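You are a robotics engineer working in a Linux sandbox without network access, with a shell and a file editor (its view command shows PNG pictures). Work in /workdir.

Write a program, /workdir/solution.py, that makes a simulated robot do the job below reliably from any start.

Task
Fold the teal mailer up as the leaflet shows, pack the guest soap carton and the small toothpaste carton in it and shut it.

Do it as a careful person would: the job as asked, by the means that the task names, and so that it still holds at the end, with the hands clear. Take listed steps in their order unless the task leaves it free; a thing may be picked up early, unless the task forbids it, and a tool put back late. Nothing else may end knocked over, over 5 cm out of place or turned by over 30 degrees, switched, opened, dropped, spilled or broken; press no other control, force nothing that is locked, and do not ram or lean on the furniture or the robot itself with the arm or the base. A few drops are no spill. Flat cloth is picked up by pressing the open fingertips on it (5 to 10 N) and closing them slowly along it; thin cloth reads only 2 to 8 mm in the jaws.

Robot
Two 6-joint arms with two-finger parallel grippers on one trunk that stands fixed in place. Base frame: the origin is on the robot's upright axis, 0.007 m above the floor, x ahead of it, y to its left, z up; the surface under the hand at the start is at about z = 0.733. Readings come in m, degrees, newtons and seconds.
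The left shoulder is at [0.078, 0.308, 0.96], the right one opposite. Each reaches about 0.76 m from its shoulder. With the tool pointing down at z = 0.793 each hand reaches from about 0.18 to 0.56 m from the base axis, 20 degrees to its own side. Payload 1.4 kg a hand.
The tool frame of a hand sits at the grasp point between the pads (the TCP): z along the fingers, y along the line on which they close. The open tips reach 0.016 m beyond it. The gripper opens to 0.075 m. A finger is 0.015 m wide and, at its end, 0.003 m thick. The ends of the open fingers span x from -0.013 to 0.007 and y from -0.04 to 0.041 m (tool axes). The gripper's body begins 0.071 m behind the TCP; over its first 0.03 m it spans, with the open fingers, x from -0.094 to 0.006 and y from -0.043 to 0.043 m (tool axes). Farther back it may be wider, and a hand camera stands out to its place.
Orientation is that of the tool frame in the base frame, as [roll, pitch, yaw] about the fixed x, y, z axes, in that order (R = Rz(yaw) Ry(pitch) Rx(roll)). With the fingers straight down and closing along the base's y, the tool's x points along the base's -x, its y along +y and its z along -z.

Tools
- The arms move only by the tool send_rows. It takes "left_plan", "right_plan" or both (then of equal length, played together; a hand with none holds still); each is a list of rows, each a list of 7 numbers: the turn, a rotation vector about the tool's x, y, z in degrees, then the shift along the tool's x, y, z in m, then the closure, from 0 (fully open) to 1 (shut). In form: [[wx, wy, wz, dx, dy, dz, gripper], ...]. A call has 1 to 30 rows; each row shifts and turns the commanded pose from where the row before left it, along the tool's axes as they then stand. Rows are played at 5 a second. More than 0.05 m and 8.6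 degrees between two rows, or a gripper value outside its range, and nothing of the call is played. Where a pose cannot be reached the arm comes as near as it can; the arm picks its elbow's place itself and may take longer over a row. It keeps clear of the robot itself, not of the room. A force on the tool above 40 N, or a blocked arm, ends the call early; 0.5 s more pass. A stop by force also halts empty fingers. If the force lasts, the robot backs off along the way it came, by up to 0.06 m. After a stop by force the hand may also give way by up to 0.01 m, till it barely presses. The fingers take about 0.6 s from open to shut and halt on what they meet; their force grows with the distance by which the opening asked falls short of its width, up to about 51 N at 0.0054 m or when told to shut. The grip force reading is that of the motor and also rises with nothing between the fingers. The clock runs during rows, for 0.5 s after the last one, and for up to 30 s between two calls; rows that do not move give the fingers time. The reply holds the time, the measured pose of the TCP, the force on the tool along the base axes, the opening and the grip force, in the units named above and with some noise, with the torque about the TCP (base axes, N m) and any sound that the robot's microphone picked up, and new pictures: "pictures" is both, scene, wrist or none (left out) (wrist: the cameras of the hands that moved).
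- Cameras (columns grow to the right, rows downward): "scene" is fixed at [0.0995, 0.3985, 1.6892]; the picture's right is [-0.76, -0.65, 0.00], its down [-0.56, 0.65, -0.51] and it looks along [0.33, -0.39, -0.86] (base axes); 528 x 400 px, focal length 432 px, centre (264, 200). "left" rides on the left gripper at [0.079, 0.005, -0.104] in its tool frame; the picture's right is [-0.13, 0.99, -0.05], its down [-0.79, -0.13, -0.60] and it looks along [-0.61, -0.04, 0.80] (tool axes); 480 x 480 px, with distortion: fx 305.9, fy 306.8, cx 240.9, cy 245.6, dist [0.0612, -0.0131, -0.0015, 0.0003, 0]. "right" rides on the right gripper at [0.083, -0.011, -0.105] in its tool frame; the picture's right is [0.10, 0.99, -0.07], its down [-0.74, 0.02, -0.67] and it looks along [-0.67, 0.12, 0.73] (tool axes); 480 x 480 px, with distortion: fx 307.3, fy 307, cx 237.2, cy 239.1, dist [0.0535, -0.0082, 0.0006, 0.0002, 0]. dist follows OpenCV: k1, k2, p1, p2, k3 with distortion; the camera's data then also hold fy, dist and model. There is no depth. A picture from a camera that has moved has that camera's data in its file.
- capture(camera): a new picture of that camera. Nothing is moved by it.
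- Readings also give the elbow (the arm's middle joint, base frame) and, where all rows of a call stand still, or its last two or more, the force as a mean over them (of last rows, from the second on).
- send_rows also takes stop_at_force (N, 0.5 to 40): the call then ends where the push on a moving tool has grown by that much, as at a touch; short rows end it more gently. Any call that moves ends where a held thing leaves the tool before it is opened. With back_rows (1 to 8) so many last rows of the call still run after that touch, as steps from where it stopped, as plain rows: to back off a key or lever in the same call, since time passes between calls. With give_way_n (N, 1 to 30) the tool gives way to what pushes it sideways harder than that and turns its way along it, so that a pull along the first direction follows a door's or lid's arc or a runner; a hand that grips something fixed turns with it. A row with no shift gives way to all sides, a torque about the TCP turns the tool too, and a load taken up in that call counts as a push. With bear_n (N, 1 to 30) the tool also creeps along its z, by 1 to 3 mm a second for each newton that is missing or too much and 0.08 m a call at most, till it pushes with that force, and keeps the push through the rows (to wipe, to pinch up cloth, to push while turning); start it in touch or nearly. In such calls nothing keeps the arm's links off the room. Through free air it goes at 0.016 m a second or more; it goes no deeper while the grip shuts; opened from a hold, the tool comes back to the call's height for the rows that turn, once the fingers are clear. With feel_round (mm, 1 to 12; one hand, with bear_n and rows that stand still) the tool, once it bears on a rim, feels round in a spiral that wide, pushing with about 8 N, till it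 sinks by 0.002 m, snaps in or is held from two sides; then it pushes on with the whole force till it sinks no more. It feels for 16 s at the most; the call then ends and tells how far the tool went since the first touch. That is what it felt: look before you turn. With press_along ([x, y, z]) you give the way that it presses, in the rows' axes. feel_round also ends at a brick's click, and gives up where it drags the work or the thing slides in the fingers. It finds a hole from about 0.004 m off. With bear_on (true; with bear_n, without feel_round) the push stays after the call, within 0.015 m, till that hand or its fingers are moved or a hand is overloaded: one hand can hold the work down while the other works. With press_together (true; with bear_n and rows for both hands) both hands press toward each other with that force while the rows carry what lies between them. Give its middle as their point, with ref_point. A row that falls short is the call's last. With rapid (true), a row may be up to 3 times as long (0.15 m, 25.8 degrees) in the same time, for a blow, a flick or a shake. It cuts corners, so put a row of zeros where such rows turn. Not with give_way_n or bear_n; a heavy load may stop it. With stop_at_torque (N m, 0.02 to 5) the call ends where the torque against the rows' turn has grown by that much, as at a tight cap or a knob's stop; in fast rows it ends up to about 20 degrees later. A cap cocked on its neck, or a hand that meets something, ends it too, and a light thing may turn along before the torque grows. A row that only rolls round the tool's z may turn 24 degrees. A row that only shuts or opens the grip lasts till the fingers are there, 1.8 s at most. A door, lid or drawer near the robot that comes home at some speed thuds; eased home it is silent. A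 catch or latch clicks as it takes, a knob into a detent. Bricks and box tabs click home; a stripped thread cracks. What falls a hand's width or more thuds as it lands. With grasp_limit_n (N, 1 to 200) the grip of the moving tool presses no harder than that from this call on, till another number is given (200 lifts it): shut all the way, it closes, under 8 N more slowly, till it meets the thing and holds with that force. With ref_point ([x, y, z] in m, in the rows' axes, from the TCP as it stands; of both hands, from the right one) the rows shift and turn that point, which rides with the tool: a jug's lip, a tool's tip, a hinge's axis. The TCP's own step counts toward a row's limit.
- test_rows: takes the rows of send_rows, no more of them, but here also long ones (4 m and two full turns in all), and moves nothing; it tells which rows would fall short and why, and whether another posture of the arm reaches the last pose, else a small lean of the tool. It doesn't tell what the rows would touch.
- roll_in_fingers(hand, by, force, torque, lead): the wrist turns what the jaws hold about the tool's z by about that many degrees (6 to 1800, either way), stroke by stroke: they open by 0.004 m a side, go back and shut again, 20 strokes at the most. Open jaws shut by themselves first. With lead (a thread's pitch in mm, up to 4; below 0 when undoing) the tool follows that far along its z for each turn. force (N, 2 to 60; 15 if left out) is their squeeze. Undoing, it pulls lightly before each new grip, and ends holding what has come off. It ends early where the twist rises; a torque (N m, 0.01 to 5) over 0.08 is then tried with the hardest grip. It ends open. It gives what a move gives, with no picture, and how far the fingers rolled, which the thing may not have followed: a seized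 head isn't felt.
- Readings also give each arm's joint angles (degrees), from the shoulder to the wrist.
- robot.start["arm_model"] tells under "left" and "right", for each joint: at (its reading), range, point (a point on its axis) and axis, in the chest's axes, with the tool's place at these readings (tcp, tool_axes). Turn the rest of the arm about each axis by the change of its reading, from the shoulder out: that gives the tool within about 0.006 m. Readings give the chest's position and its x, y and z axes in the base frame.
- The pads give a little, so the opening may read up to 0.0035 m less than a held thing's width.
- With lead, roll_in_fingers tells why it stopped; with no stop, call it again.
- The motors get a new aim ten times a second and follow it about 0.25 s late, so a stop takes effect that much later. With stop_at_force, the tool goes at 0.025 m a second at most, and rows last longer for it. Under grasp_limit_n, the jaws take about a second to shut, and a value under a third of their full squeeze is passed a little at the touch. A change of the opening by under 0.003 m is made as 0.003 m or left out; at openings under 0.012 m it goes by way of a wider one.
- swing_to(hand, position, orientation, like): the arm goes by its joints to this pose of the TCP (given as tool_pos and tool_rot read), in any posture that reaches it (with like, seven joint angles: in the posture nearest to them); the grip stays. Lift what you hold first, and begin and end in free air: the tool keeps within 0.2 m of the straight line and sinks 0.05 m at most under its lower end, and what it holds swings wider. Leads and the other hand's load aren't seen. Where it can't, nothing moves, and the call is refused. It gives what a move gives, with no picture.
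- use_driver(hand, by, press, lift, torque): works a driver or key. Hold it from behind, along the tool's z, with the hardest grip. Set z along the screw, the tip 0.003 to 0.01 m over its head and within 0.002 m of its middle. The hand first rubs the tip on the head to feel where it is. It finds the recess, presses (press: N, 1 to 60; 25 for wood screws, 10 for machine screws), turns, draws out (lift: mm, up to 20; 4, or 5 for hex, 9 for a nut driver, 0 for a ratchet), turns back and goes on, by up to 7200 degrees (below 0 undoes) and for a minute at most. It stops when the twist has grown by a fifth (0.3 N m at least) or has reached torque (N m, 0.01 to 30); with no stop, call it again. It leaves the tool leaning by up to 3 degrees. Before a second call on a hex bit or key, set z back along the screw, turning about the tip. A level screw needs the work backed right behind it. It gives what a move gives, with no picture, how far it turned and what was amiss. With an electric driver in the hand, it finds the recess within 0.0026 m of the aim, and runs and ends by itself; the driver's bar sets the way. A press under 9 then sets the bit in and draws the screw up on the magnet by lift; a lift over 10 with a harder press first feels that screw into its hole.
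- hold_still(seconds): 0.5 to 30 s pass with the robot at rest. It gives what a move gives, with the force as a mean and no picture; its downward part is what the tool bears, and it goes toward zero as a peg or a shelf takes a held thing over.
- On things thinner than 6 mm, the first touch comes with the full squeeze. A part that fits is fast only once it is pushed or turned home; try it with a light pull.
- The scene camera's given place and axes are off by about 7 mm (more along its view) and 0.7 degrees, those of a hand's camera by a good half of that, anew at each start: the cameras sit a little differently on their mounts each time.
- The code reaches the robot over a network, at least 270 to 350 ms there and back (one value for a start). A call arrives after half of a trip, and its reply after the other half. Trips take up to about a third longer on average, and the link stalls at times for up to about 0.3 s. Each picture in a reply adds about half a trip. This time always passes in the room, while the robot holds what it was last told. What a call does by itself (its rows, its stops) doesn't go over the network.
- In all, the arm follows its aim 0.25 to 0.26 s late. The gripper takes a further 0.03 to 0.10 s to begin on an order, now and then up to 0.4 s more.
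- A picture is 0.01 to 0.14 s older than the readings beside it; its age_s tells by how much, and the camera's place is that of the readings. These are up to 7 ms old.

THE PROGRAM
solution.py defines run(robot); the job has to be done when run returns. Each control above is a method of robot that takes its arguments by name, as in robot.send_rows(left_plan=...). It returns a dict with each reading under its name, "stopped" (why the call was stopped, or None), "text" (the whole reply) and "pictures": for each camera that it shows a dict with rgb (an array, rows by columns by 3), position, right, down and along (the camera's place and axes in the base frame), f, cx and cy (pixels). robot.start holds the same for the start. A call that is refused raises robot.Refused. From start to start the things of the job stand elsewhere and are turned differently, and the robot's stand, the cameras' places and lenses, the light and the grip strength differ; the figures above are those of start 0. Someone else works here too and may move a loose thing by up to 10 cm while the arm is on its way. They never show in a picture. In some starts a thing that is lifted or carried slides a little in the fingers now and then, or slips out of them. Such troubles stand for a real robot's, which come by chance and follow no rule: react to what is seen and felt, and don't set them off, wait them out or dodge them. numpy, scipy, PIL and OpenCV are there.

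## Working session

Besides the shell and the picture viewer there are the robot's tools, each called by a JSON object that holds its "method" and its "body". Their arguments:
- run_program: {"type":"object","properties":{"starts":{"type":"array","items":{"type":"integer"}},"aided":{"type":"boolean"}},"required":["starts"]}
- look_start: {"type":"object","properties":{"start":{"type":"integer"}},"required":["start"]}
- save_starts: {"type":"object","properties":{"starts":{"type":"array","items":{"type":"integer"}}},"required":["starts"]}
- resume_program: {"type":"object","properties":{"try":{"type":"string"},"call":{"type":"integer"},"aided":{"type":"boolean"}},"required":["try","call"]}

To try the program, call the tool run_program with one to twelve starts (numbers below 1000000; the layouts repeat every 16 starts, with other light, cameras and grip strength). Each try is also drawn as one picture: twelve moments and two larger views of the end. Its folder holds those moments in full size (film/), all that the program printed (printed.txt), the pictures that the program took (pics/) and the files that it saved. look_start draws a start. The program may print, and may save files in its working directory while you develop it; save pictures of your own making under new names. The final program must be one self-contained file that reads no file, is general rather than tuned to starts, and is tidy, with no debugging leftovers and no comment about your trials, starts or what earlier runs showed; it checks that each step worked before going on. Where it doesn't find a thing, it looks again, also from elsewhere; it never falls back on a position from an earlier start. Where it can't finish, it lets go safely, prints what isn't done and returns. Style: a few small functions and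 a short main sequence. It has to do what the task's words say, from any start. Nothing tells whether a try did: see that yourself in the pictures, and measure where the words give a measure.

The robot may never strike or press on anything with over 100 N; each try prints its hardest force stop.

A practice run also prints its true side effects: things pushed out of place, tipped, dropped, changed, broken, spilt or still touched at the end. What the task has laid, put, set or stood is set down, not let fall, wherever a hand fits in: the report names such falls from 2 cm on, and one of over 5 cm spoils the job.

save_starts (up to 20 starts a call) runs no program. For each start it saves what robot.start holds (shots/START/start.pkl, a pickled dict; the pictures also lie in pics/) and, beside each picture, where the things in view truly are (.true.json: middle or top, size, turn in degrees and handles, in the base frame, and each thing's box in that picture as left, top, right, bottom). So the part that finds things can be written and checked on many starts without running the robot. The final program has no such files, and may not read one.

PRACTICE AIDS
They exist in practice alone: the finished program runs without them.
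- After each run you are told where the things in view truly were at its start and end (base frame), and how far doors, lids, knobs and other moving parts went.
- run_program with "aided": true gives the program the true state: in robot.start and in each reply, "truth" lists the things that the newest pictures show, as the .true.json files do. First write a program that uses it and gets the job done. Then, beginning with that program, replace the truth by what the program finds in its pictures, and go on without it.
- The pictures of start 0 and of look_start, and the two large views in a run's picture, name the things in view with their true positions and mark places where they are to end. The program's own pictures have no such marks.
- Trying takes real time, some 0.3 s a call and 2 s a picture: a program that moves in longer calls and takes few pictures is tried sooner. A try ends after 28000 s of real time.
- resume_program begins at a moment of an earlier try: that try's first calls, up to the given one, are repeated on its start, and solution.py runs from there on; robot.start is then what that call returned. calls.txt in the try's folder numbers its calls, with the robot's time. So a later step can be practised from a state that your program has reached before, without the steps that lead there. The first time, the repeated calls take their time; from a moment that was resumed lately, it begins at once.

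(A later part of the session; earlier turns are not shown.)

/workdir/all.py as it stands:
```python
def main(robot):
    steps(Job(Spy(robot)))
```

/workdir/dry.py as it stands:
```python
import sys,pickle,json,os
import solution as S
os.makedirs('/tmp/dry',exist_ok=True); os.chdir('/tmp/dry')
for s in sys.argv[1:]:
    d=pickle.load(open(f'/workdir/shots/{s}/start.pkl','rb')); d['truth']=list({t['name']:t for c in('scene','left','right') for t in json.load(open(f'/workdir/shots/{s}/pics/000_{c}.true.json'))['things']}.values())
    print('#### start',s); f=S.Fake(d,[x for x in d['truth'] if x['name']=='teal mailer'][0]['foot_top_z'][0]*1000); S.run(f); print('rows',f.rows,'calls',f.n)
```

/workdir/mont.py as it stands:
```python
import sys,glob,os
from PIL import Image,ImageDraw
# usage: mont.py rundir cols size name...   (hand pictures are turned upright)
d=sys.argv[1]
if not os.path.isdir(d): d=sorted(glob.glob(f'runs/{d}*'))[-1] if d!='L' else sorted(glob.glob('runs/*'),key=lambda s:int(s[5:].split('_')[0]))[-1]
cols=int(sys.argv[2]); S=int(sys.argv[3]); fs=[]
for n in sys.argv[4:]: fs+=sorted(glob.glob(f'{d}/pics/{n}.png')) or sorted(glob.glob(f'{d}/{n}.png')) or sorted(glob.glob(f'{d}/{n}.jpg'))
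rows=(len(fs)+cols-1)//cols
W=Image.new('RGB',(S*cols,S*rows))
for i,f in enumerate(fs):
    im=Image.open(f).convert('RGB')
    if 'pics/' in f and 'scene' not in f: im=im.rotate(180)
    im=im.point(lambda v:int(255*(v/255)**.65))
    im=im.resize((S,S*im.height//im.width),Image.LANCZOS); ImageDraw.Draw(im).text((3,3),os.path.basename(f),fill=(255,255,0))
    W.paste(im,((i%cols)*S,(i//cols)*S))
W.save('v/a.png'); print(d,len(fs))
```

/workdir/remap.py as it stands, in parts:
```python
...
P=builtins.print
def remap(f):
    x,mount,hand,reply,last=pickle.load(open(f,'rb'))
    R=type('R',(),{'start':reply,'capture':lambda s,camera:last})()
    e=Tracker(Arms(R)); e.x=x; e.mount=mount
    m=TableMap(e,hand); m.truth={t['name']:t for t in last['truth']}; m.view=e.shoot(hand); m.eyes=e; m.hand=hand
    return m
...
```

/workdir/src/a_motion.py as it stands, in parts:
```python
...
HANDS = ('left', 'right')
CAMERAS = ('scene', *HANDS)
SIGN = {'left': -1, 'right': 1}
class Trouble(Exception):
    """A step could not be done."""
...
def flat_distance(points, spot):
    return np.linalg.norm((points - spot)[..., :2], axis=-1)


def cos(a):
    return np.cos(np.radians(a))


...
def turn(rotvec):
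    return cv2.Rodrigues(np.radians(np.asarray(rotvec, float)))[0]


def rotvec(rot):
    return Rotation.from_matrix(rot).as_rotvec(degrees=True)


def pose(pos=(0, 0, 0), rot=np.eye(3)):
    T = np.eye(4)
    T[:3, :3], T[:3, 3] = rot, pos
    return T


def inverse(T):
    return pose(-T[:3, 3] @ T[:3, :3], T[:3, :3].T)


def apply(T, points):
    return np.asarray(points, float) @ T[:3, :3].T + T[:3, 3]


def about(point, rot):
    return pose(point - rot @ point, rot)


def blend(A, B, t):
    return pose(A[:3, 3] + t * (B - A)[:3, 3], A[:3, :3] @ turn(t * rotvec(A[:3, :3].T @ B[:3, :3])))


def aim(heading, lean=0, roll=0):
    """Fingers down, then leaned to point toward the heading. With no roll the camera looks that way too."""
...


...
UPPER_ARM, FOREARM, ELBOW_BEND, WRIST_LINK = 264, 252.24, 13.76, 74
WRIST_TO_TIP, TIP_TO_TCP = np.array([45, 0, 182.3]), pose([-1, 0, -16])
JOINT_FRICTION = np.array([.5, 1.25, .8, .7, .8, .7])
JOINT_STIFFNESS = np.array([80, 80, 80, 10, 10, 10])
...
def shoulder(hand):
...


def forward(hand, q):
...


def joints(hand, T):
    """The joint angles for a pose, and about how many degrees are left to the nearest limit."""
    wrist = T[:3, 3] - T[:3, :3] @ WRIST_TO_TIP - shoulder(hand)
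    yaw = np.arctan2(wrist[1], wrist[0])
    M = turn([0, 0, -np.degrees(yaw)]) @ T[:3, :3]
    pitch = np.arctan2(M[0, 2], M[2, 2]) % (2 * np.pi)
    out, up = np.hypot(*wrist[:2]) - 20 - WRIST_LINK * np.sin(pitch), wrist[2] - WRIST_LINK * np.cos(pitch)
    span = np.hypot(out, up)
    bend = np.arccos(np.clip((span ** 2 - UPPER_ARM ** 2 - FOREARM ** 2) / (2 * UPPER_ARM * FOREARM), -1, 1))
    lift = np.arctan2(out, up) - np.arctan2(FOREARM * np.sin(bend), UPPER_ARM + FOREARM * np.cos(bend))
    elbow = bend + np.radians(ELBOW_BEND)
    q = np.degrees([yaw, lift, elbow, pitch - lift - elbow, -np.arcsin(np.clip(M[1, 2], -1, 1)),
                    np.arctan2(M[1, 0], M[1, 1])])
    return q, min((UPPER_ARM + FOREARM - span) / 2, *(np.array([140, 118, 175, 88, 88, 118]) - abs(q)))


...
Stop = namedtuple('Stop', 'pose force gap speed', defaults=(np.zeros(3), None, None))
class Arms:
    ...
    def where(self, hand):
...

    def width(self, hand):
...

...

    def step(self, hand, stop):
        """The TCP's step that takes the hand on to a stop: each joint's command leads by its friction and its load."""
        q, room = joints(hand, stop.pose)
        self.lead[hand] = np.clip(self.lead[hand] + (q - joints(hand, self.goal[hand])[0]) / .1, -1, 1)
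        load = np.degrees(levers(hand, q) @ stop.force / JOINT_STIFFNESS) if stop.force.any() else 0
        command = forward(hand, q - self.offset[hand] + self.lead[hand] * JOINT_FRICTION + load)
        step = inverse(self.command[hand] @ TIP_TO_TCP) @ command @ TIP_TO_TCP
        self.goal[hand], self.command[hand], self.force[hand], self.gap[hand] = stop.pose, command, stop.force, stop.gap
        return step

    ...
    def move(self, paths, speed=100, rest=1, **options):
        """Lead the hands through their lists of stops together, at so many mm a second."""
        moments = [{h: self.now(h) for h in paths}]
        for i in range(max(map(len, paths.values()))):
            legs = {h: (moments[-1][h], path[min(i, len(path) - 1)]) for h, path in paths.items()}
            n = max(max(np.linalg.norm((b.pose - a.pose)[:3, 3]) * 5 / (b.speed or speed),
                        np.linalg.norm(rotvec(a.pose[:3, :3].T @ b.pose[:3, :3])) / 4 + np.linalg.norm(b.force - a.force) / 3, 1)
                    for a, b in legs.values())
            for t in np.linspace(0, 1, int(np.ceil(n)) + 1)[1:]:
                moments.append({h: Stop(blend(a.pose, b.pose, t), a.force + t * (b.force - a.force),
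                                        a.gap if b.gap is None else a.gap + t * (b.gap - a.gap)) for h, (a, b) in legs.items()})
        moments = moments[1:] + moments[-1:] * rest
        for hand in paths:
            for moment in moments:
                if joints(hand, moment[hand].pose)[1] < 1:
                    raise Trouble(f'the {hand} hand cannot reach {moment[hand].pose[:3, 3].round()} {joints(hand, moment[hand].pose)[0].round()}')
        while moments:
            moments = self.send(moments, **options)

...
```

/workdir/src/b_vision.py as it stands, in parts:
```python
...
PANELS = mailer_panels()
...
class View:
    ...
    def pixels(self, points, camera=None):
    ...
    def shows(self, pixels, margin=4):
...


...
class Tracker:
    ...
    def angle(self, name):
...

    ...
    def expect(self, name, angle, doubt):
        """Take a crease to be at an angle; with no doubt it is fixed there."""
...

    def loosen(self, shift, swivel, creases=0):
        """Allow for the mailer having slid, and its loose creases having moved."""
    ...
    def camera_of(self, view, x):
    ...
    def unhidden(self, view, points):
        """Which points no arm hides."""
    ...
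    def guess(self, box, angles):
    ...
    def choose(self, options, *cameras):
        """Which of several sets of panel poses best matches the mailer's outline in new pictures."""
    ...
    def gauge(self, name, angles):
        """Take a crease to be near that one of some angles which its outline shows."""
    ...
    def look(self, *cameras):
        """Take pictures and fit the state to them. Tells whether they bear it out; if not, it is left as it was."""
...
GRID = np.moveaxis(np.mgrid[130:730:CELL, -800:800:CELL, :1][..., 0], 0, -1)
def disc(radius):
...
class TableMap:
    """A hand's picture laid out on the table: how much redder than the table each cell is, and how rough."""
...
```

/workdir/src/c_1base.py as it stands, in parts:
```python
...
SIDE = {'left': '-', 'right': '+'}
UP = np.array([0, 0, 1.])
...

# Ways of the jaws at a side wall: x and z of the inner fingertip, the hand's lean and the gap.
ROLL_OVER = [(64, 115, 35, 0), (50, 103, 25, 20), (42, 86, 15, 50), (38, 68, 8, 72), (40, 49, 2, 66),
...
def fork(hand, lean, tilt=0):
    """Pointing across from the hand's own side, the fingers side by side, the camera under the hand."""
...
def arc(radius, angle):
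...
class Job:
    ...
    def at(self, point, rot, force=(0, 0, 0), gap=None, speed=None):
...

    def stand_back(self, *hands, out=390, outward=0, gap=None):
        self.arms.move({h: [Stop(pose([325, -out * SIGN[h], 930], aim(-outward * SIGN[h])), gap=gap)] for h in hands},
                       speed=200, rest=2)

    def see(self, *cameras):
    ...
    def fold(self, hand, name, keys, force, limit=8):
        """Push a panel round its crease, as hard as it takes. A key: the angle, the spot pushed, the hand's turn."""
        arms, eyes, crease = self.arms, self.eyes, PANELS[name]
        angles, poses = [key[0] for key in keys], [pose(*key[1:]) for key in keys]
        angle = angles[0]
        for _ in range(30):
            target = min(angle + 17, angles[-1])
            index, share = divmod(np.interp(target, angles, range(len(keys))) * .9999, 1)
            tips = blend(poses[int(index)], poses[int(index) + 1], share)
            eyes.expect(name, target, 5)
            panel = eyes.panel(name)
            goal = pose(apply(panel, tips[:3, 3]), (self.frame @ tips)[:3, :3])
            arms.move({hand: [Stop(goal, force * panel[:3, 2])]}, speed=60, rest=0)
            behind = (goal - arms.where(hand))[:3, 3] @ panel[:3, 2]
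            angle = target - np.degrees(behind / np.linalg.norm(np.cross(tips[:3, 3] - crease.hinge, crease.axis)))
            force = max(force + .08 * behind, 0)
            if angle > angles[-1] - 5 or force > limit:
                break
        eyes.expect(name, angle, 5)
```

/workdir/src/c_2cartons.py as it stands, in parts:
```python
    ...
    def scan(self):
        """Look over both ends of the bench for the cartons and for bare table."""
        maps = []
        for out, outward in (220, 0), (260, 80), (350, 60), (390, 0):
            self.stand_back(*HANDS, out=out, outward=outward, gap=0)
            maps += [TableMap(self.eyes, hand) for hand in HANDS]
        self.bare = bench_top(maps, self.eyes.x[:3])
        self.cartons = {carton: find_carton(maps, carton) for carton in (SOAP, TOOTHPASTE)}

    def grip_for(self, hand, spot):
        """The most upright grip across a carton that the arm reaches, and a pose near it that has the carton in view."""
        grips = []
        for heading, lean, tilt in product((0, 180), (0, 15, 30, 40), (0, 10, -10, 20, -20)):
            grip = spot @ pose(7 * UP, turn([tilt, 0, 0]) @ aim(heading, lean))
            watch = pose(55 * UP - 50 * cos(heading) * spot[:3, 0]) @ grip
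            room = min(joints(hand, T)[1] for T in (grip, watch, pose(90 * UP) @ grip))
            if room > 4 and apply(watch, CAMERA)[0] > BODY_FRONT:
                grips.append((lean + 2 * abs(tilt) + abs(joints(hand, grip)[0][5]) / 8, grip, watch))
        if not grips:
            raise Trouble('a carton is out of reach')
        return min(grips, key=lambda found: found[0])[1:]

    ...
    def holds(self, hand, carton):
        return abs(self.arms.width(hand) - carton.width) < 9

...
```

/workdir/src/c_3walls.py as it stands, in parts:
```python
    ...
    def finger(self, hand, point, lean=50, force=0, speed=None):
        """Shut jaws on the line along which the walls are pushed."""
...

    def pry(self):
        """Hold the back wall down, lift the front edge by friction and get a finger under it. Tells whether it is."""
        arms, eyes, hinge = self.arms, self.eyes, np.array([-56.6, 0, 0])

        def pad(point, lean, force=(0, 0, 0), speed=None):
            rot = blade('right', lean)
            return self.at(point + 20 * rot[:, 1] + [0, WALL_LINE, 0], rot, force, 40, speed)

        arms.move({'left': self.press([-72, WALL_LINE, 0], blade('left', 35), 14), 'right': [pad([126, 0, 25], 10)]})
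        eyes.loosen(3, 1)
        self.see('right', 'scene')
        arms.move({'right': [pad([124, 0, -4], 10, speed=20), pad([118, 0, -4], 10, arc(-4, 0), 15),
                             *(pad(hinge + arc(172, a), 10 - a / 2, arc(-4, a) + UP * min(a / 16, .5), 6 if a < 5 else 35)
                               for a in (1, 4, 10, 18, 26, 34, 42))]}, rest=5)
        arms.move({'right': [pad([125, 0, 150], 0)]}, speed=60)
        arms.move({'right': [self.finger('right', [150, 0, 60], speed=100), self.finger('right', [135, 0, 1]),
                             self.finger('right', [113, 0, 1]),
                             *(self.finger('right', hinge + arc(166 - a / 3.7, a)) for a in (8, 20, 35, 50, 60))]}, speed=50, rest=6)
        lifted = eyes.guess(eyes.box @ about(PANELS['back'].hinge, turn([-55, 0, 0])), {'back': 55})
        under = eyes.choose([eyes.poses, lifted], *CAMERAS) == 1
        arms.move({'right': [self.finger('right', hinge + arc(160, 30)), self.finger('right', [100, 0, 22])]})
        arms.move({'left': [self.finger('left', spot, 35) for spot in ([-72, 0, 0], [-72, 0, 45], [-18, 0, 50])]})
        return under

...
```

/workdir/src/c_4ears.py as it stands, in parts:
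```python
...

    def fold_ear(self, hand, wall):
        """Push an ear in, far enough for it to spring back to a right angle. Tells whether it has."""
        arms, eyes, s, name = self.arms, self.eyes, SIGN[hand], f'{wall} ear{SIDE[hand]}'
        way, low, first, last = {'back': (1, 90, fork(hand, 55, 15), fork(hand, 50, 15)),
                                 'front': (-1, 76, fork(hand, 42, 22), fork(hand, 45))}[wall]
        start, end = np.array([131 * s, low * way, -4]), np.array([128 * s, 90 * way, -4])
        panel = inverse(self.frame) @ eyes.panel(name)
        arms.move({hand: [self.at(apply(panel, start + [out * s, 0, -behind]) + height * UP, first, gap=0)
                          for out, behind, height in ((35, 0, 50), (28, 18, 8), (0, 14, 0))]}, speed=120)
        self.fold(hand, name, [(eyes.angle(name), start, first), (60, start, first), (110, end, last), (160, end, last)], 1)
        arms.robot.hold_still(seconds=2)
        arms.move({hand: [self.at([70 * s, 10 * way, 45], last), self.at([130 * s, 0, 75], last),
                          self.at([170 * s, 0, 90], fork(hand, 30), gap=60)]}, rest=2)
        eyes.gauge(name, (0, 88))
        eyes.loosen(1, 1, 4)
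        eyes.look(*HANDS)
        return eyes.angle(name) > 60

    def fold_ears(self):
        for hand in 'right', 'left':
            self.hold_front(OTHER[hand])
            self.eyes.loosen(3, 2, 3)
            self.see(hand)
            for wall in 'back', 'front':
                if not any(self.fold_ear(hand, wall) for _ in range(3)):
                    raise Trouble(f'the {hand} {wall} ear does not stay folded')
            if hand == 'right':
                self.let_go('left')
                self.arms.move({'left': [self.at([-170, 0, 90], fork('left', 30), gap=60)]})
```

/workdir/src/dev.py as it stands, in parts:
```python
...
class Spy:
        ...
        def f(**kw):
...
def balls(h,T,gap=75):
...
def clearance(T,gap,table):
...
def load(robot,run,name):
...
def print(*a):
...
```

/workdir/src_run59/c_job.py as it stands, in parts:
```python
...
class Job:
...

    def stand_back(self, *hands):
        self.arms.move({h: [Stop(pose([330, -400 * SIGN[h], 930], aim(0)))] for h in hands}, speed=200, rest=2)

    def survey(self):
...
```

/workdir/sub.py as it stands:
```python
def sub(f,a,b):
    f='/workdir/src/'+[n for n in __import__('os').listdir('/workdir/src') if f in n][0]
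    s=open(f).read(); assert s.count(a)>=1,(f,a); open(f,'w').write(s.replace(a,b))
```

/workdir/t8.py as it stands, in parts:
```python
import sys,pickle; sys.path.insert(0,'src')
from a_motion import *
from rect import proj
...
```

View /workdir/v/a.png

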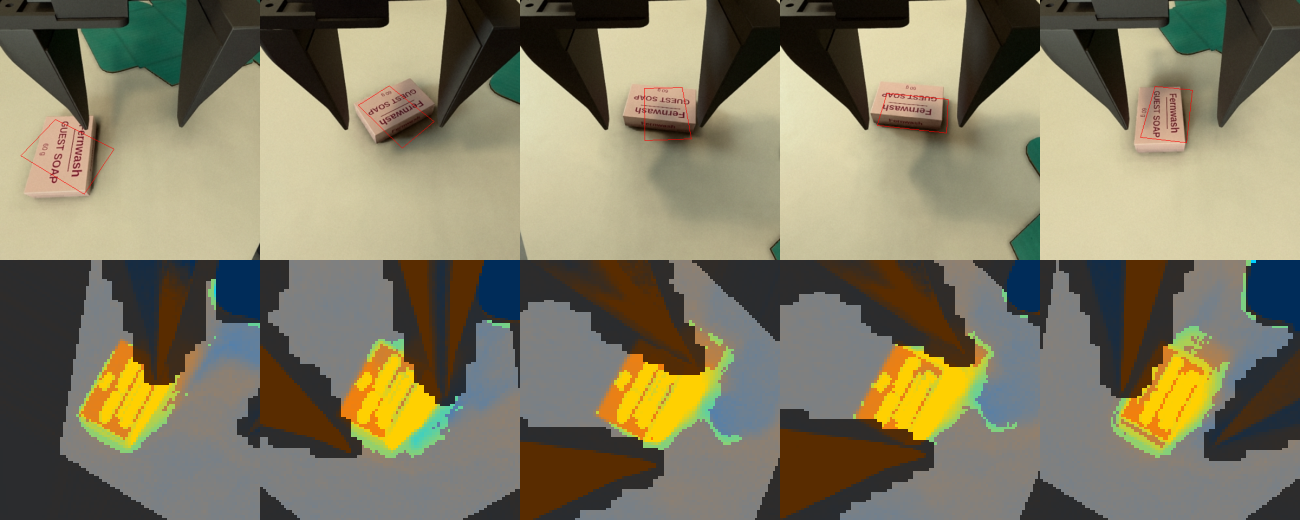

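```bash
cd /workdir && grep -v look runs/073_start2/log.txt | head -8 | cut -c1-170; python3 - <<'EOF'
import glob
print(sorted(int(f[-8:-4]) for f in glob.glob('runs/073_start2/map*'))[:12])
EOF
python3 remap.py t 073_start2:17 073_start2:20 073_start2:23 073_start2:26 073_start2:22; for s in 0 3 5 6 8 9; do grep -E "\] (soap|tooth|NOT)" runs/073_start$s/log.txt | head -2| cut -c1-170; done
```

```text
== ck 1 call 14
[26] soap 0.90[-12   4]-1 0.88[2 1]-1 0.51x 0.08x 0.38x 0.22x 0.41x 0.15x
[26] tooth 0.28x 0.26x 0.12x 0.17x -0.02x 0.21[-42 -26]40 -0.03x 0.21[24 21]-75
[29] soap 0.73[ 5 -2]-1
[31] soap 0.91[ 8 -2]-1
[54] soap 0.62[-2 -6]-1 0.21x 0.50x 0.06x 0.42x 0.23x 0.40x 0.15x
[54] tooth 0.18x 0.16x 0.12x 0.19x 0.01x 0.19x -0.03x 0.21[14 26]-75
[66] soap 0.62[-2 -6]-1 0.23x 0.53x 0.09x 0.38x 0.25x 0.38x 0.15x
[16, 17, 19, 20, 22, 23, 25, 26, 29, 31, 44, 45]
073_start2:17 [  0.3 -80.  505.   22.5] ([0.374, -0.641, 0.759], -125.0)
073_start2:20 [   0.2   35.   637.5 -447.5] ([0.374, -0.641, 0.759], -125.0)
073_start2:23 [   0.2  -85.   332.5 -667.5] ([0.374, -0.641, 0.759], -125.0)
073_start2:26 [   0.2  -20.   397.5 -620. ] ([0.374, -0.641, 0.759], -125.0)
073_start2:22 [ -0. -85. 135. 440.] ([0.374, -0.641, 0.759], -125.0)
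[26] soap 0.14x 0.16x 0.90[-19  -4]11 0.01x 0.45x 0.37x 1.02[-22  -4]1 0.30x
[26] tooth 0.25x 0.30[ 0 12]31 0.26x 0.16[-26  12]-9 0.25x 0.79[-20  -8]1 0.36x 0.79[-18  -8]1
[26] soap 0.79[-1 -7]6 0.37x 0.37[ -8 -22]21 0.40x 0.81[ 2 -2]1 0.41x 0.87[2 0]6 0.42x
[26] tooth 0.30x 0.93[-2  0]1 0.28x 0.93[4 0]1 0.32x 0.92[-2 -2]1 0.33x 0.90[-4  0]1
[26] soap 0.65[ -8 -11]-1 0.36x 0.28[-13 -26]54 0.48x 0.51[-6 -4]4 0.47x 0.92[-10   2]-1 0.49x
[26] tooth 0.30x 0.84[-6  0]3 0.17x 0.83[-8 -2]3 0.26x 0.89[-14   0]3 0.29x 0.82[-16   0]3
[26] soap 1.01[-1  2]0 0.33x 0.74[  6 -20]-20 0.25x 1.05[-6  0]0 0.29x 0.98[-8  2]5 0.27x
[26] tooth 0.36x 0.71[-4  0]-1 0.33x 0.60[-4  0]4 0.34x 0.61[-10  -8]4 0.31x 0.50[-14 -13]4
[26] soap 0.87[-3  0]-19 0.32x 1.02[ 2 -4]1 0.28x 0.94[2 0]6 0.33x 0.80[-3  0]66 0.32x
[26] tooth 0.24x 0.74[ 0 -2]3 0.31x 0.63[2 0]3 0.27x 0.78[-2 -4]-2 0.20x 0.71[-2 -7]-2
[26] soap 0.73[-15  16]-90 0.31x 1.15[ 0 -1]0 0.06x 1.15[-5 -1]0 0.20x 1.10[-2 -4]0 0.45x
[26] tooth 0.32x 0.54[-10   7]-8 0.34x 0.14[38  2]-18 0.32x 0.53[-8  7]2 0.31x 0.57[-8  0]2
```

View /workdir/v/a.png

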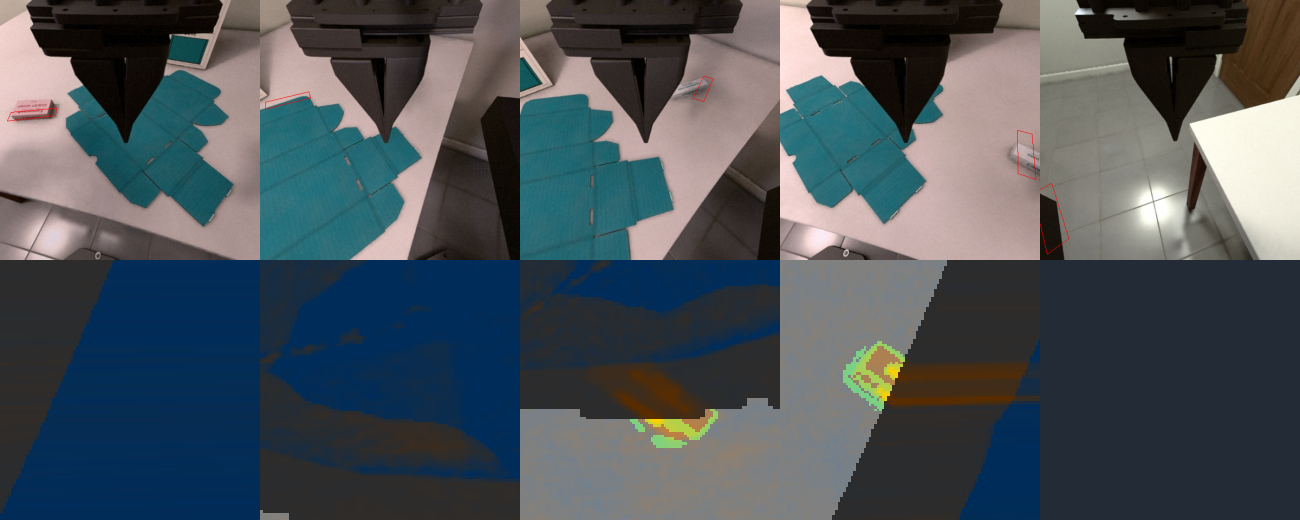

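```bash
cd /workdir && cat > t21.py <<'EOF'
from remap import *
m=remap('runs/073_start2/map0026.pkl'); e=m.eyes
def known(hand,T):
    v=m.view; v.name=hand; v.joints={h:joints(h,T if h==hand else pose([325,-390*SIGN[h],930],aim(0)))[0] for h in HANDS}
    x=e.x.copy(); x[28:]=0; e.x=x; v.camera=e.camera_of(v,x); pts=GRID[::2,::2]+[0,0,765]
    k=e.unhidden(v,pts.reshape(-1,3)).reshape(pts.shape[:2])&v.shows(v.pixels(pts))
    d=pts-v.camera[:3,3]; ob=np.degrees(np.arctan2(np.hypot(d[...,0],d[...,1]),-d[...,2]))
    return (cv2.erode(np.uint8(k),disc(30))>0)&(ob<58)
def lk(h,a,o,t,w=0): return pose([a,-o*SIGN[h],940],turn([-t*SIGN[h],0,0])@aim(-w*SIGN[h]))
ims=[]
for L in [[(325,220,0,0),(325,260,0,80),(325,350,0,60),(325,390,0,0)],[(325,170,0),(440,240,0),(440,390,25),(325,390,30),(325,390,0)]]:
    c=sum(np.int32(known(h,lk(h,*l))) for h in HANDS for l in L)
    P([round(joints('right',lk('right',*l))[1]) for l in L])
    im=cv2.applyColorMap(np.uint8(c*60),cv2.COLORMAP_VIRIDIS); im[14::20]=128; im[:,::20]=128
    for s in range(16):
        for t in {t['name']:t for c in CAMERAS for t in __import__('json').load(open(f'shots/{s}/pics/000_{c}.true.json'))['things']}.values():
            if 'carton' in t['name']: cv2.circle(im,(int((t['centre'][1]*1000+800)/5),int((t['centre'][0]*1000-130)/5)),2,(0,0,255),-1)
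    ims.append(cv2.resize(im[::-1,::-1],None,fx=2.5,fy=2.5,interpolation=cv2.INTER_NEAREST))
cv2.imwrite('v/a.png',np.vstack(ims))
EOF
python3 t21.py
```

```text
[17, 18, 18, 17]
[16, 6, 12, 23, 17]
```

View /workdir/v/a.png

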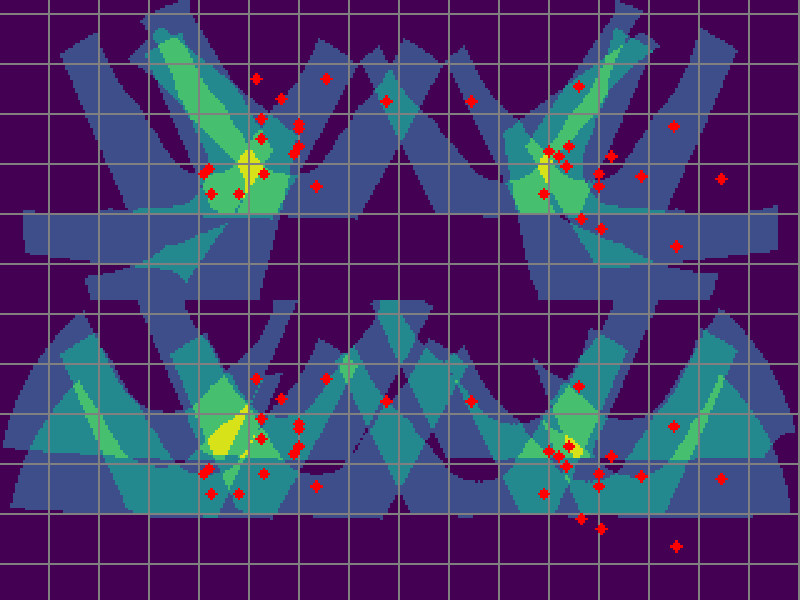

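```bash
cd /workdir && python3 - <<'EOF'
s=open('t21.py').read()
s=s[:s.index("def lk(")]+'''
def lk(h,a,o,z,w,l,t): return pose([a,-o*SIGN[h],z],turn([-t*SIGN[h],0,0])@aim(-w*SIGN[h],l))
G=GRID[::2,::2]; want=(G[...,0]>190)&(G[...,1]<30)&(flat_distance(G,shoulder('right'))<590)&(G[...,1]>-730)&((G[...,0]>280)|(G[...,1]<-230))
C=[]
for l in product((280,330,380,430),(170,240,320,400),(930,980),(-90,-45,0,45,90),(-15,0,15,30),(-20,0,20)):
    T={h:lk(h,*l) for h in HANDS}
    if joints('right',T['right'])[1]<10: continue
    c=clearance(T,{h:0 for h in HANDS},740); b=balls('right',T['right'],0)
    if min(c['arms'][0],c['rbody'][0])<30 or (b[:,3]-b[:,1]).max()>520: continue
    C.append((l,known('right',T['right'])[want]))
K=np.array([k for l,k in C]); P(len(C))
for n in 4,5,6:
    best=(0,)
    for trial in range(6):
        S_=list(np.random.default_rng(trial).integers(len(C),size=n))
        for it in range(4*n):
            S_.pop(0); S_.append(int((K&~K[S_].any(0)).sum(1).argmax()))
        best=max(best,(K[S_].any(0).mean(),sorted(C[i][0] for i in S_)))
    P(n,best)
'''
open('t22.py','w').write(s)
EOF
python3 t22.py
```

```text
1004
4 (np.float64(0.9608150470219435), [(280, 170, 980, 45, 15, 0), (280, 320, 980, 45, 15, 0), (330, 400, 980, 45, 15, 20), (430, 170, 980, 90, -15, -20)])
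5 (np.float64(0.990682688958551), [(280, 170, 980, 45, 15, 0), (280, 320, 980, 45, 15, 0), (280, 400, 980, 45, 0, 20), (380, 400, 980, 45, 30, 0), (430, 170, 980, 90, -15, -20)])
6 (np.float64(0.9988679902473006), [(280, 170, 980, 45, 30, 0), (280, 400, 930, 0, -15, 20), (330, 400, 980, 0, 30, 0), (330, 400, 980, 90, 0, 20), (380, 170, 980, 90, -15, -20), (430, 170, 980, 90, -15, 0)])
```

```bash
cd /workdir && grep -E "pry|watch" runs/073_start3/trace.txt | cut -c1-170; tail -8 runs/073_start3/log.txt | cut -c1-150; for s in 0 8; do echo == $s; grep -E "pry" runs/073_start$s/trace.txt | cut -c1-170; done
```

```text
66 pry l-73,-27,0 F-0,0,-12 w0 r107,-22,29 F-1,-0,-1 w39
69 pry r96,-21,13 F-4,-0,0 w40 Z=744 back=3 tilt=3
70 pry r33,-17,108 F-0,-0,-1 w39
71 pry r33,-17,108 F-0,-0,-1 w39
72 pry r106,-20,152 F-0,-0,-1 w39
73 pry r119,-26,1 F-4,1,1 w0
74 pry r20,-19,129 F-1,-0,2 w0 Y=-36 Z=746 back=5 front=28 outerL=1 outerR=1 tilt=5 topL=-1
75 pry r20,-19,129 F-1,-0,2 w0
79 pry r100,-24,22 F0,0,-0 w0 Z=742 back=1 front=22 tilt=1
80 pry l-15,-25,49 F-3,0,3 w0 Y=-39 back=6
81 watch l-221,-54,121 F-0,-0,0 w60 r154,1,123 F-1,0,-1 w60 Z=747 tilt=6
[65] look s230/257 l134/161 r108/120 [342 -36  -8] err[-2  3 -1] 
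[68] look r52/65 s145/154 [342 -37  -8] err[-2  3 -1] 
[78] CHOOSE 0 of 2
[84] look FAILED s164/224 l91/256 r136/279 [342 -37  -8] err[-3  2 -7] front=-0/21 back=-0/6
[87] look FAILED s164/224 l92/256 r137/279 [342 -37  -8] err[-3  2 -7] front=-0/21 back=-0/6
SEARCH [342.1 -36.8  -8.3]
[93] look FAILED s164/224 l90/256 r135/279 [342 -37  -8] err[-3  2 -7] front=-0/21 back=-0/6
EXC Trouble('the mailer is not to be seen as it should be') [('steps', 1525), ('fold_walls', 962), ('view', 732), ('see', 721)]
== 0
76 pry l-72,-27,5 F-0,0,-14 w0 r105,-24,27 F1,0,3 w40
79 pry r96,-22,12 F-3,-0,2 w40 Z=738 back=3 tilt=3
80 pry r31,-20,106 F0,0,1 w40 Z=736 tilt=1
81 pry r31,-20,106 F0,0,1 w40
82 pry r106,-21,150 F0,-0,1 w40
83 pry r119,-28,1 F-3,0,-0 w0
84 pry r24,-28,123 F-1,0,1 w0 X=404 Y=-13 Z=782 back=55 front=5 outerL=2 outerR=2 tilt=56
85 pry r24,-28,123 F-1,0,1 w0
89 pry r101,-25,20 F0,0,1 w0 X=401 Y=-33 Z=759 back=24 front=1 tilt=25
90 pry l-15,-23,50 F-1,0,1 w0 outerL=1 outerR=1
== 8
66 pry l-76,-26,3 F1,-0,-15 w0 r105,-24,25 F0,0,2 w40
69 pry r95,-23,11 F-4,0,0 w41 Z=751 back=3 tilt=3
70 pry r36,-20,105 F-1,-0,1 w40 Z=754 back=6 outerL=1 outerR=1 tilt=5
71 pry r36,-20,105 F-1,-0,1 w40
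72 pry r105,-19,149 F0,-0,-0 w40
73 pry r112,-26,4 F-1,0,-0 w0
74 pry r22,-24,124 F-1,0,0 w0 X=406 Y=-8 Z=796 back=56 front=5 outerL=2 outerR=2 tilt=56
75 pry r22,-24,125 F-1,0,0 w0
79 pry r104,-25,16 F-1,-0,-0 w0 X=402 Y=-28 Z=773 back=25 front=1 tilt=26
80 pry l-16,-24,49 F-1,0,1 w0 outerL=1 outerR=1
```

```bash
cd /workdir && awk '$1>=170 && $1<=222' runs/073_start6/trace.txt | cut -c1-150; grep -E "^\[(1[7-9]|2[0-3])" runs/073_start6/log.txt | cut -c1-170
```

```text
170 fold r90,-15,29 F-0,-1,2 w0 fearR=100
171 fold r80,-17,33 F-1,-1,1 w0 fearR=114
172 fold r71,-26,31 F-1,-0,1 w0 fearR=134
173 fold r62,-36,31 F-1,-0,-0 w0 fearR=154
174 fold r58,-40,31 F-2,-0,-1 w0 fearR=164
176 fold_ear r171,-1,91 F-0,0,-0 w60 fearR=92
181 let_go l-43,-54,23 F1,1,-3 w36 front=87
182 let_go l-59,-54,98 F0,0,-1 w36
183 fold_ears l-172,0,90 F0,0,-0 w60
184 hold_front r40,-64,98 F1,-0,2 w50
186 hold_front r48,-58,19 F-1,0,-1 w4
187 hold_front r49,-58,17 F-1,0,-11 w2 front=90
189 fold_ear l-133,88,22 F1,1,-1 w0
190 fold l-132,62,31 F1,-0,0 w0 back=86 bearL=9
191 fold l-130,53,37 F2,0,-0 w0 back=90 bearL=14 front=92 tilt=2
192 fold l-124,47,41 F2,0,0 w0 back=92 bearL=22
193 fold l-118,39,42 F3,1,-1 w0 bearL=36
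194 fold l-109,41,49 F3,0,-1 w0 Z=748 bearL=46
195 fold l-106,45,51 F6,1,-4 w0 Y=0 bearL=43
196 fold l-104,46,51 F7,1,-4 w0 X=421 yaw=-91
197 fold l-101,49,53 F7,1,-4 w0 Y=-2
198 fold l-97,53,56 F7,0,-4 w0 X=422 Y=-4 bearL=45
199 fold l-84,60,62 F4,-1,-1 w0 Y=-5 Z=746 bearL=39 tilt=0 yaw=-93
200 fold l-77,75,64 F6,0,-4 w0 back=80 bearL=33 wingL=-4
201 fold l-74,94,58 F5,-0,-4 w0 back=62 bearL=24 wingL=-2
203 fold_ear l-171,-1,90 F1,0,-1 w60 back=83 bearL=22 wingL=-0
208 fold_ear l-130,-80,17 F-0,-0,1 w0
209 fold l-132,-49,21 F2,2,-3 w0 fearL=12
210 fold l-128,-40,19 F2,2,-2 w0 fearL=26
211 fold l-123,-33,18 F2,2,-1 w0 fearL=40
212 fold l-116,-27,19 F2,2,-0 w0 fearL=56
213 fold l-105,-13,29 F1,-1,1 w0 fearL=79
214 fold l-91,-12,33 F1,-1,0 w0 fearL=98
215 fold l-79,-15,36 F0,-1,1 w0 fearL=115
216 fold l-71,-26,34 F1,-0,0 w0 fearL=135
217 fold l-63,-36,34 F1,-0,-1 w0 fearL=157
218 fold l-58,-40,33 F2,-0,-2 w0 fearL=165
220 fold_ear l-170,-1,91 F0,0,-1 w60 fearL=94
[180] look l36/48 r196/233 [422   5 -89] err[ 3  3 -3] fearR=88/92 fearL=-0/-10
[185] look r130/145 [421   5 -89] err[ 2  3 -3] fearR=93/92 bearR=84/85 fearL=-1/-10
[188] look l132/146 [421   3 -89] err[ 3  1 -3] fearL=-9/-10
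[207] look l96/116 r52/72 [421  -2 -92] err[-2  4 -3] back=81/83 bearL=89/22
[224] look l98/131 r51/72 [421  -3 -92] err[-1  2 -3] fearL=92/94 bearL=88/22
[228] look l99/128 r45/70 [423  -4 -92] err[ 1  1 -3] bearL=87/22
[235] look r139/166 [423  -3 -92] err[ 1  1 -2] fearL=92/123 bearL=90/22
```

```bash
cd /workdir && grep -E "bearL=" runs/073_start9/trace.txt | sed -n 1,17p | cut -c1-120; ls runs/073_start3/pics | grep scene.png | tr '\n' ' '; python3 - <<'EOF'
import json
for s in range(16):
    T={t['name']:t for c in('scene','left','right') for t in json.load(open(f'/workdir/shots/{s}/pics/000_{c}.true.json'))['things']}
    print(s,T['teal mailer']['centre'][:2],T['teal mailer']['yaw'],[ (n,t['centre']) for n,t in T.items() if 'mailer' not in n and 'carton' not in n])
EOF
```

```text
100 fold l-21,0,35 F4,1,-4 w0 back=137 bearL=-2 bearR=-2
101 fold l-19,0,34 F5,1,-5 w0 back=139 bearL=-5 bearR=-5
102 fold l-19,-0,33 F5,1,-5 w0 bearL=-8 bearR=-8
103 fold l-18,0,32 F5,0,-6 w0 back=141 bearL=-10 bearR=-10 lid=-2
105 fold l-18,-0,32 F6,0,-7 w0 bearL=-12 bearR=-12 lid=-3
107 fold l-17,0,31 F6,0,-7 w0 bearL=-14 bearR=-14
110 fold_walls bearL=-17 bearR=-17
111 fold_walls l-132,3,60 F1,-0,-0 w0 back=84 bearL=-4 bearR=-4 front=147 lid=0
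188 fold l-131,63,29 F-0,-1,1 w0 back=89 bearL=9
189 fold l-129,53,33 F1,-0,0 w0 X=420 back=91 bearL=17 front=92 tilt=2
190 fold l-124,41,34 F0,-1,2 w0 back=92 bearL=34
191 fold l-115,39,42 F2,-0,0 w0 bearL=47
192 fold l-103,35,46 F1,-0,0 w0 bearL=75 front=91 tilt=0
193 fold l-87,31,45 F-1,-0,1 w0 back=78 bearL=105
194 fold l-73,35,43 F-0,0,1 w0 back=70 bearL=123
195 fold l-63,43,41 F-0,0,1 w0 back=68 bearL=139
196 fold l-56,51,36 F-1,0,1 w0 back=66 bearL=155
000_scene.png 005_scene.png 006_scene.png 073_scene.png 074_scene.png 080_scene.png 081_scene.png 086_scene.png 096_scene.png 103_scene.png 106_scene.png 109_scene.png 112_scene.png 115_scene.png 0 [0.444, -0.121] -132.0 []
1 [0.503, 0.091] -8.0 []
2 [0.47, -0.225] -137.0 []
3 [0.33, 0.088] -35.0 []
4 [0.442, -0.177] -98.0 []
5 [0.334, 0.016] -96.0 []
6 [0.465, -0.096] -54.0 []
7 [0.364, -0.065] -102.0 []
8 [0.43, 0.011] -99.0 []
9 [0.424, -0.105] -57.0 []
10 [0.388, -0.058] -64.0 []
11 [0.284, -0.149] -91.0 []
12 [0.437, -0.099] -102.0 []
13 [0.405, -0.054] -95.0 []
14 [0.328, -0.065] -102.0 []
15 [0.446, -0.034] -134.0 []
```

```bash
cd /workdir && ls runs/073_start3/pics | grep -E "^09[6-9].*png"; python3 mont.py runs/073_start3 3 430 '096_scene' '09[789]_left' '09[789]_right'; grep -E "pry" runs/073_start5/trace.txt | cut -c1-120 | sed -n 7,8p;  grep look runs/073_start5/log.txt | sed -n 6,9p | cut -c1-100
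```

```text
096_scene.png
097_left.png
098_right.png
runs/073_start3 3
137 pry r18,-24,129 F1,0,1 w0
138 pry r18,-24,129 F1,0,1 w0
[122] look s169/173 l169/190 r115/132 [388 -31 -12] err[-6  1 -1] 
[128] look s120/123 l132/156 r123/141 [388 -39  -6] err[-6  1 -1] 
[131] look r73/89 s164/189 [389 -41  -6] err[-5  0  0] 
[147] look s249/258 l234/292 r259/315 [391 -37  -6] err[-4  4  0] 
```

View /workdir/v/a.png

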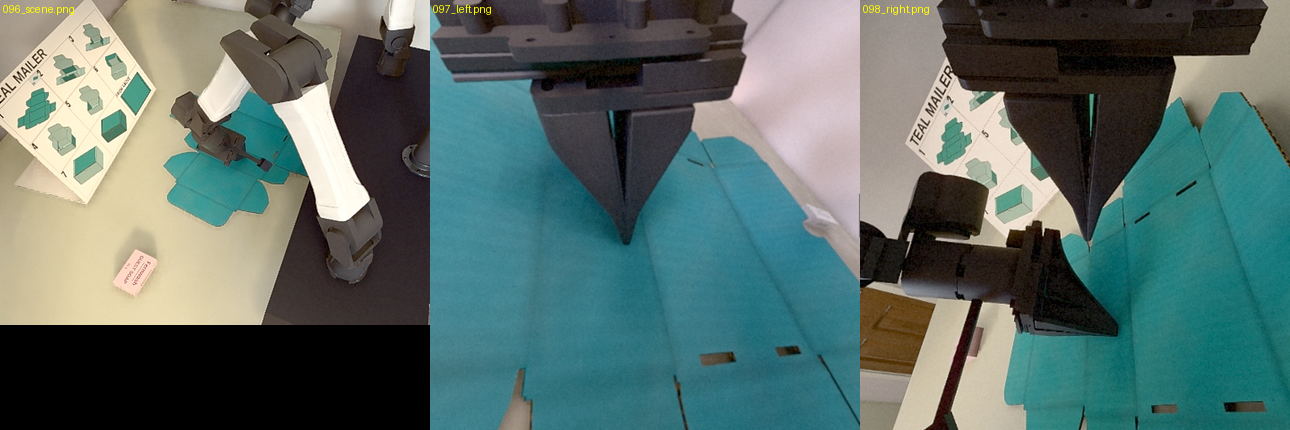

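```bash
cd /workdir && python3 - <<'EOF'
from sub import sub
# reach
sub('a_motion',"JOINT_FRICTION = np.array","JOINT_LIMITS = np.array([[-140, -86, 24, -86, -86, -116], [140, 116, 173, 86, 86, 116]])\nJOINT_FRICTION = np.array")
sub('a_motion',"""    return q, min((UPPER_ARM + FOREARM - span) / 2, *(np.array([140, 118, 175, 88, 88, 118]) - abs(q)))
""","""    return q, min(*(q - JOINT_LIMITS[0]), *(JOINT_LIMITS[1] - q))
""")
sub('a_motion',"and about how many degrees","and how many degrees")
sub('a_motion',"""    def step(self, hand, stop):""","""    def within_reach(self, hand, T):
        \"\"\"The pose, turned a little about the fingertips if it would take a joint past its limit.\"\"\"
        q, (low, high) = joints(hand, T)[0], JOINT_LIMITS + self.offset[hand]
        if np.allclose(forward(hand, q.clip(low, high)), T, atol=1e-3):
            return T

        def miss(angles):
            error = inverse(T) @ forward(hand, angles)
            return np.r_[4 * error[:3, 3], rotvec(error[:3, :3])]

        nearest = least_squares(miss, q.clip(low, high), bounds=(low, high), ftol=1e-3)
        if np.linalg.norm(nearest.fun) > 15:
            raise Trouble(f'a place is out of the {hand} hand\\'s reach')
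        return forward(hand, nearest.x)

    def step(self, hand, stop):""")
s=open('src/a_motion.py').read()
a=s.index("        for hand in paths:\n            for moment in moments:"); b=s.index("        while moments:")
s=s[:a]+s[b:]
s=s.replace("Stop(blend(a.pose, b.pose, t), a.force","Stop(self.within_reach(h, blend(a.pose, b.pose, t)), a.force")
open('src/a_motion.py','w').write(s)
# lookouts
sub('1base',"""    def stand_back(self, *hands, out=390, outward=0, gap=None):
        self.arms.move({h: [Stop(pose([325, -out * SIGN[h], 930], aim(-outward * SIGN[h])), gap=gap)] for h in hands},
                       speed=200, rest=2)
""","""    def stand_back(self, *hands):
        self.arms.move({h: [Stop(pose([325, -390 * SIGN[h], 930], aim(0)))] for h in hands}, speed=200, rest=2)
""")
sub('1base',"# Ways of the jaws","""# Where the left hand looks over the bench from (the right one mirrors it): x, y, heading, lean and sideways tilt.
LOOKOUTS = [(430, 170, 90, -15, -20), (280, 170, 45, 15, 0), (280, 320, 45, 15, 0), (380, 400, 45, 30, 0), (280, 400, 45, 0, 20)]

# The way of the jaws""")
sub('2cartons',"""        for out, outward in (220, 0), (260, 80), (350, 60), (390, 0):
            self.stand_back(*HANDS, out=out, outward=outward, gap=0)
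            maps += [TableMap(self.eyes, hand) for hand in HANDS]
""","""        for x, y, heading, lean, tilt in LOOKOUTS:
            self.arms.move({h: [Stop(pose([x, -y * s, 980], turn([-tilt * s, 0, 0]) @ aim(-heading * s, lean)), gap=0)]
                            for h, s in SIGN.items()}, speed=200, rest=2)
            maps += [TableMap(self.eyes, hand) for hand in HANDS]
        self.stand_back(*HANDS)
        maps += [TableMap(self.eyes, hand) for hand in HANDS]
""")
sub('2cartons',"watch = pose(55 * UP - 50 * cos(heading) * spot[:3, 0]) @ grip","watch = pose(70 * UP + (25 - .9 * lean) * cos(heading) * spot[:3, 0]) @ grip")
sub('2cartons',"for T in (grip, watch, pose(90 * UP) @ grip))\n            if room > 4","for T in (grip, watch))\n            if room > 2")
sub('2cartons',"return abs(self.arms.width(hand) - carton.width) < 9","return 14 < self.arms.width(hand) < carton.width + 9")
# pry
s=open('src/c_3walls.py').read()
a=s.index("        arms.move({'right': [self.finger('right', [150, 0, 60]"); b=s.index("        arms.move({'right': [self.finger('right', hinge + arc(160, 30))")
s=s[:a]+"        under = self.lift_front() or self.lift_front()\n"+s[b:]
s=s.replace("    def pry(self):",'''    def lift_front(self):
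        """Slide a finger under the raised front edge and lift the floor by it. Tells whether it has come along."""
        arms, eyes, hinge = self.arms, self.eyes, np.array([-56.6, 0, 0])
        arms.move({'right': [self.finger('right', [150, 0, 75], speed=100), self.finger('right', [135, 0, 1]),
                             self.finger('right', [113, 0, 1])]}, speed=50)
        edge = (inverse(self.frame) @ arms.where('right'))[0, 3] - hinge[0]
        path = (8, edge - 5), (20, edge - 5), (35, 161), (50, 153), (60, 150)
        arms.move({'right': [self.finger('right', hinge + arc(radius, angle)) for angle, radius in path]}, speed=50, rest=6)
        lifted = eyes.guess(eyes.box @ about(PANELS['back'].hinge, turn([-55, 0, 0])), {'back': 55})
        return eyes.choose([eyes.poses, lifted], *CAMERAS) == 1

    def pry(self):''')
open('src/c_3walls.py','w').write(s)
# ears
sub('1base',"""        eyes.expect(name, angle, 5)
""","""        eyes.expect(name, angle, 5)
        return angle > angles[-1] - 20 and np.linalg.norm((goal - arms.where(hand))[:3, 3]) < 20
""")
sub('1base','''"""Push a panel round its crease, as hard as it takes. A key: the angle, the spot pushed, the hand's turn."""''','''"""Push a panel round its crease, as hard as it takes, and tell whether the finger got there.

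        A key holds the crease's angle, the spot of the blank that is pushed, and the hand's turn.
        """''')
s=open('src/c_4ears.py').read()
a=s.index("    def fold_ear("); b=s.index("    def fold_ears(")
s=s[:a]+'''    def fold_ear(self, hand, wall):
        """Push an ear in, far enough for it to spring back to a right angle. Tells whether it has."""
        arms, eyes, s, name = self.arms, self.eyes, SIGN[hand], f'{wall} ear{SIDE[hand]}'
        way, low, first, last = {'back': (1, 80, fork(hand, 52, 12), fork(hand, 50, 15)),
                                 'front': (-1, 76, fork(hand, 42, 22), fork(hand, 45))}[wall]
        start, end = np.array([132 * s, low * way, -4]), np.array([128 * s, 90 * way, -4])
        panel, slope = inverse(self.frame) @ eyes.panel(name), eyes.angle(wall)
        arms.move({hand: [self.at(apply(panel, start + [out * s, 0, -behind]) + height * UP, first, gap=0)
                          for out, behind, height in ((35, 0, 50), (28, 18, 8), (0, 14, 0))]}, speed=120)
        eyes.expect(wall, max(slope, 85), 3)
        folded = self.fold(hand, name, [(eyes.angle(name), start, first), (65, start, first), (100, end, last)], 1)
        eyes.expect(wall, slope, 4)
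        folded = folded and self.fold(hand, name, [(100, end, last), (160, end, last)], 1)
        arms.robot.hold_still(seconds=2)
        arms.move({hand: [self.at([70 * s, 10 * way, 45], last), self.at([130 * s, 0, 75], last),
                          self.at([170 * s, 0, 90], fork(hand, 30), gap=60)]}, rest=2)
        eyes.gauge(name, (0, 88) if folded else (0, 15, 30, 45))
        eyes.loosen(2, 2, 4)
        eyes.look(*HANDS)
        return eyes.angle(name) > 60

'''+s[b:]
open('src/c_4ears.py','w').write(s)
EOF
./mk.sh all.py && python3 dry.py 0 2 2>&1 | cut -c1-200 | grep -v -E "fold_side|seat_tabs|fold_wing|hold_side"
```

```text
#### start 0
== ck 1 call 6
== ck 2 call 37
  !! call 68 fold r body/lid  -12 @1; r body/flap  -12 @1; r cyl/flap  -6 @1; r motor/flap  -11 @1
  !! call 70 fold_walls r fing/lid  -9 @11; r cyl/flap  -18 @11
  !! call 71 fold_walls r fing/flap  -7 @6
== ck 3 call 72
  !! call 74 carry r fing/wing+  -1 @4; r body/wing+  -4 @4
== ck 4 call 87
  !! call 89 hold_front l fing/front  -4 @10
  !! call 117 hold_front r fing/front  -4 @10
== ck 5 call 140
  !! call 155 fold r fing/inner+  -1 @3
  !! call 181 fold l fing/inner-  -1 @3
== ck 6 call 197
  !! call 209 set_down l motor/flap  -5 @11
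== ck 7 call 212
== ck 8 call 228
  !! call 234 break_flap r fing/flap  -1 @0
  !! call 238 fold_flap r body/flap  -10 @15
== ck 9 call 268
  !! call 274 tuck r fing/flap  -4 @5
== ck 10 call 286
rows 2422 calls 286
#### start 2
== ck 1 call 6
  !! call 20 set_down lreach [ 21.  52.  77.  64.  27. 115.] -1 @22
== ck 2 call 26
  !! call 59 fold r body/lid  -12 @1; r body/flap  -12 @1; r cyl/flap  -6 @1; r motor/flap  -10 @1
  !! call 61 fold_walls r fing/lid  -9 @11; r cyl/flap  -18 @11
  !! call 62 fold_walls r fing/flap  -7 @6
== ck 3 call 63
  !! call 65 carry r fing/wing+  -3 @4; r body/wing+  -5 @4
== ck 4 call 78
  !! call 80 hold_front l fing/front  -4 @10
  !! call 108 hold_front r fing/front  -4 @10
== ck 5 call 131
  !! call 146 fold r fing/inner+  -1 @3
  !! call 172 fold l fing/inner-  -1 @3
== ck 6 call 188
  !! call 200 set_down l motor/flap  -5 @11
== ck 7 call 203
== ck 8 call 219
  !! call 225 break_flap r fing/flap  -1 @0
  !! call 229 fold_flap r body/flap  -10 @15
== ck 9 call 259
  !! call 265 tuck r fing/flap  -4 @5
== ck 10 call 277
rows 2361 calls 277
```

```bash
cd /workdir; python3 dry.py 1 3 10 11 14 15 2>&1 | cut -c1-200 | grep -E "####|EXC|arms|body |table|reach" | grep -v "motor-motor -[1-3] "
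```

```text
#### start 1
#### start 3
#### start 10
#### start 11
  !! call 30 drag lbody cam 0 @8
#### start 14
#### start 15
```

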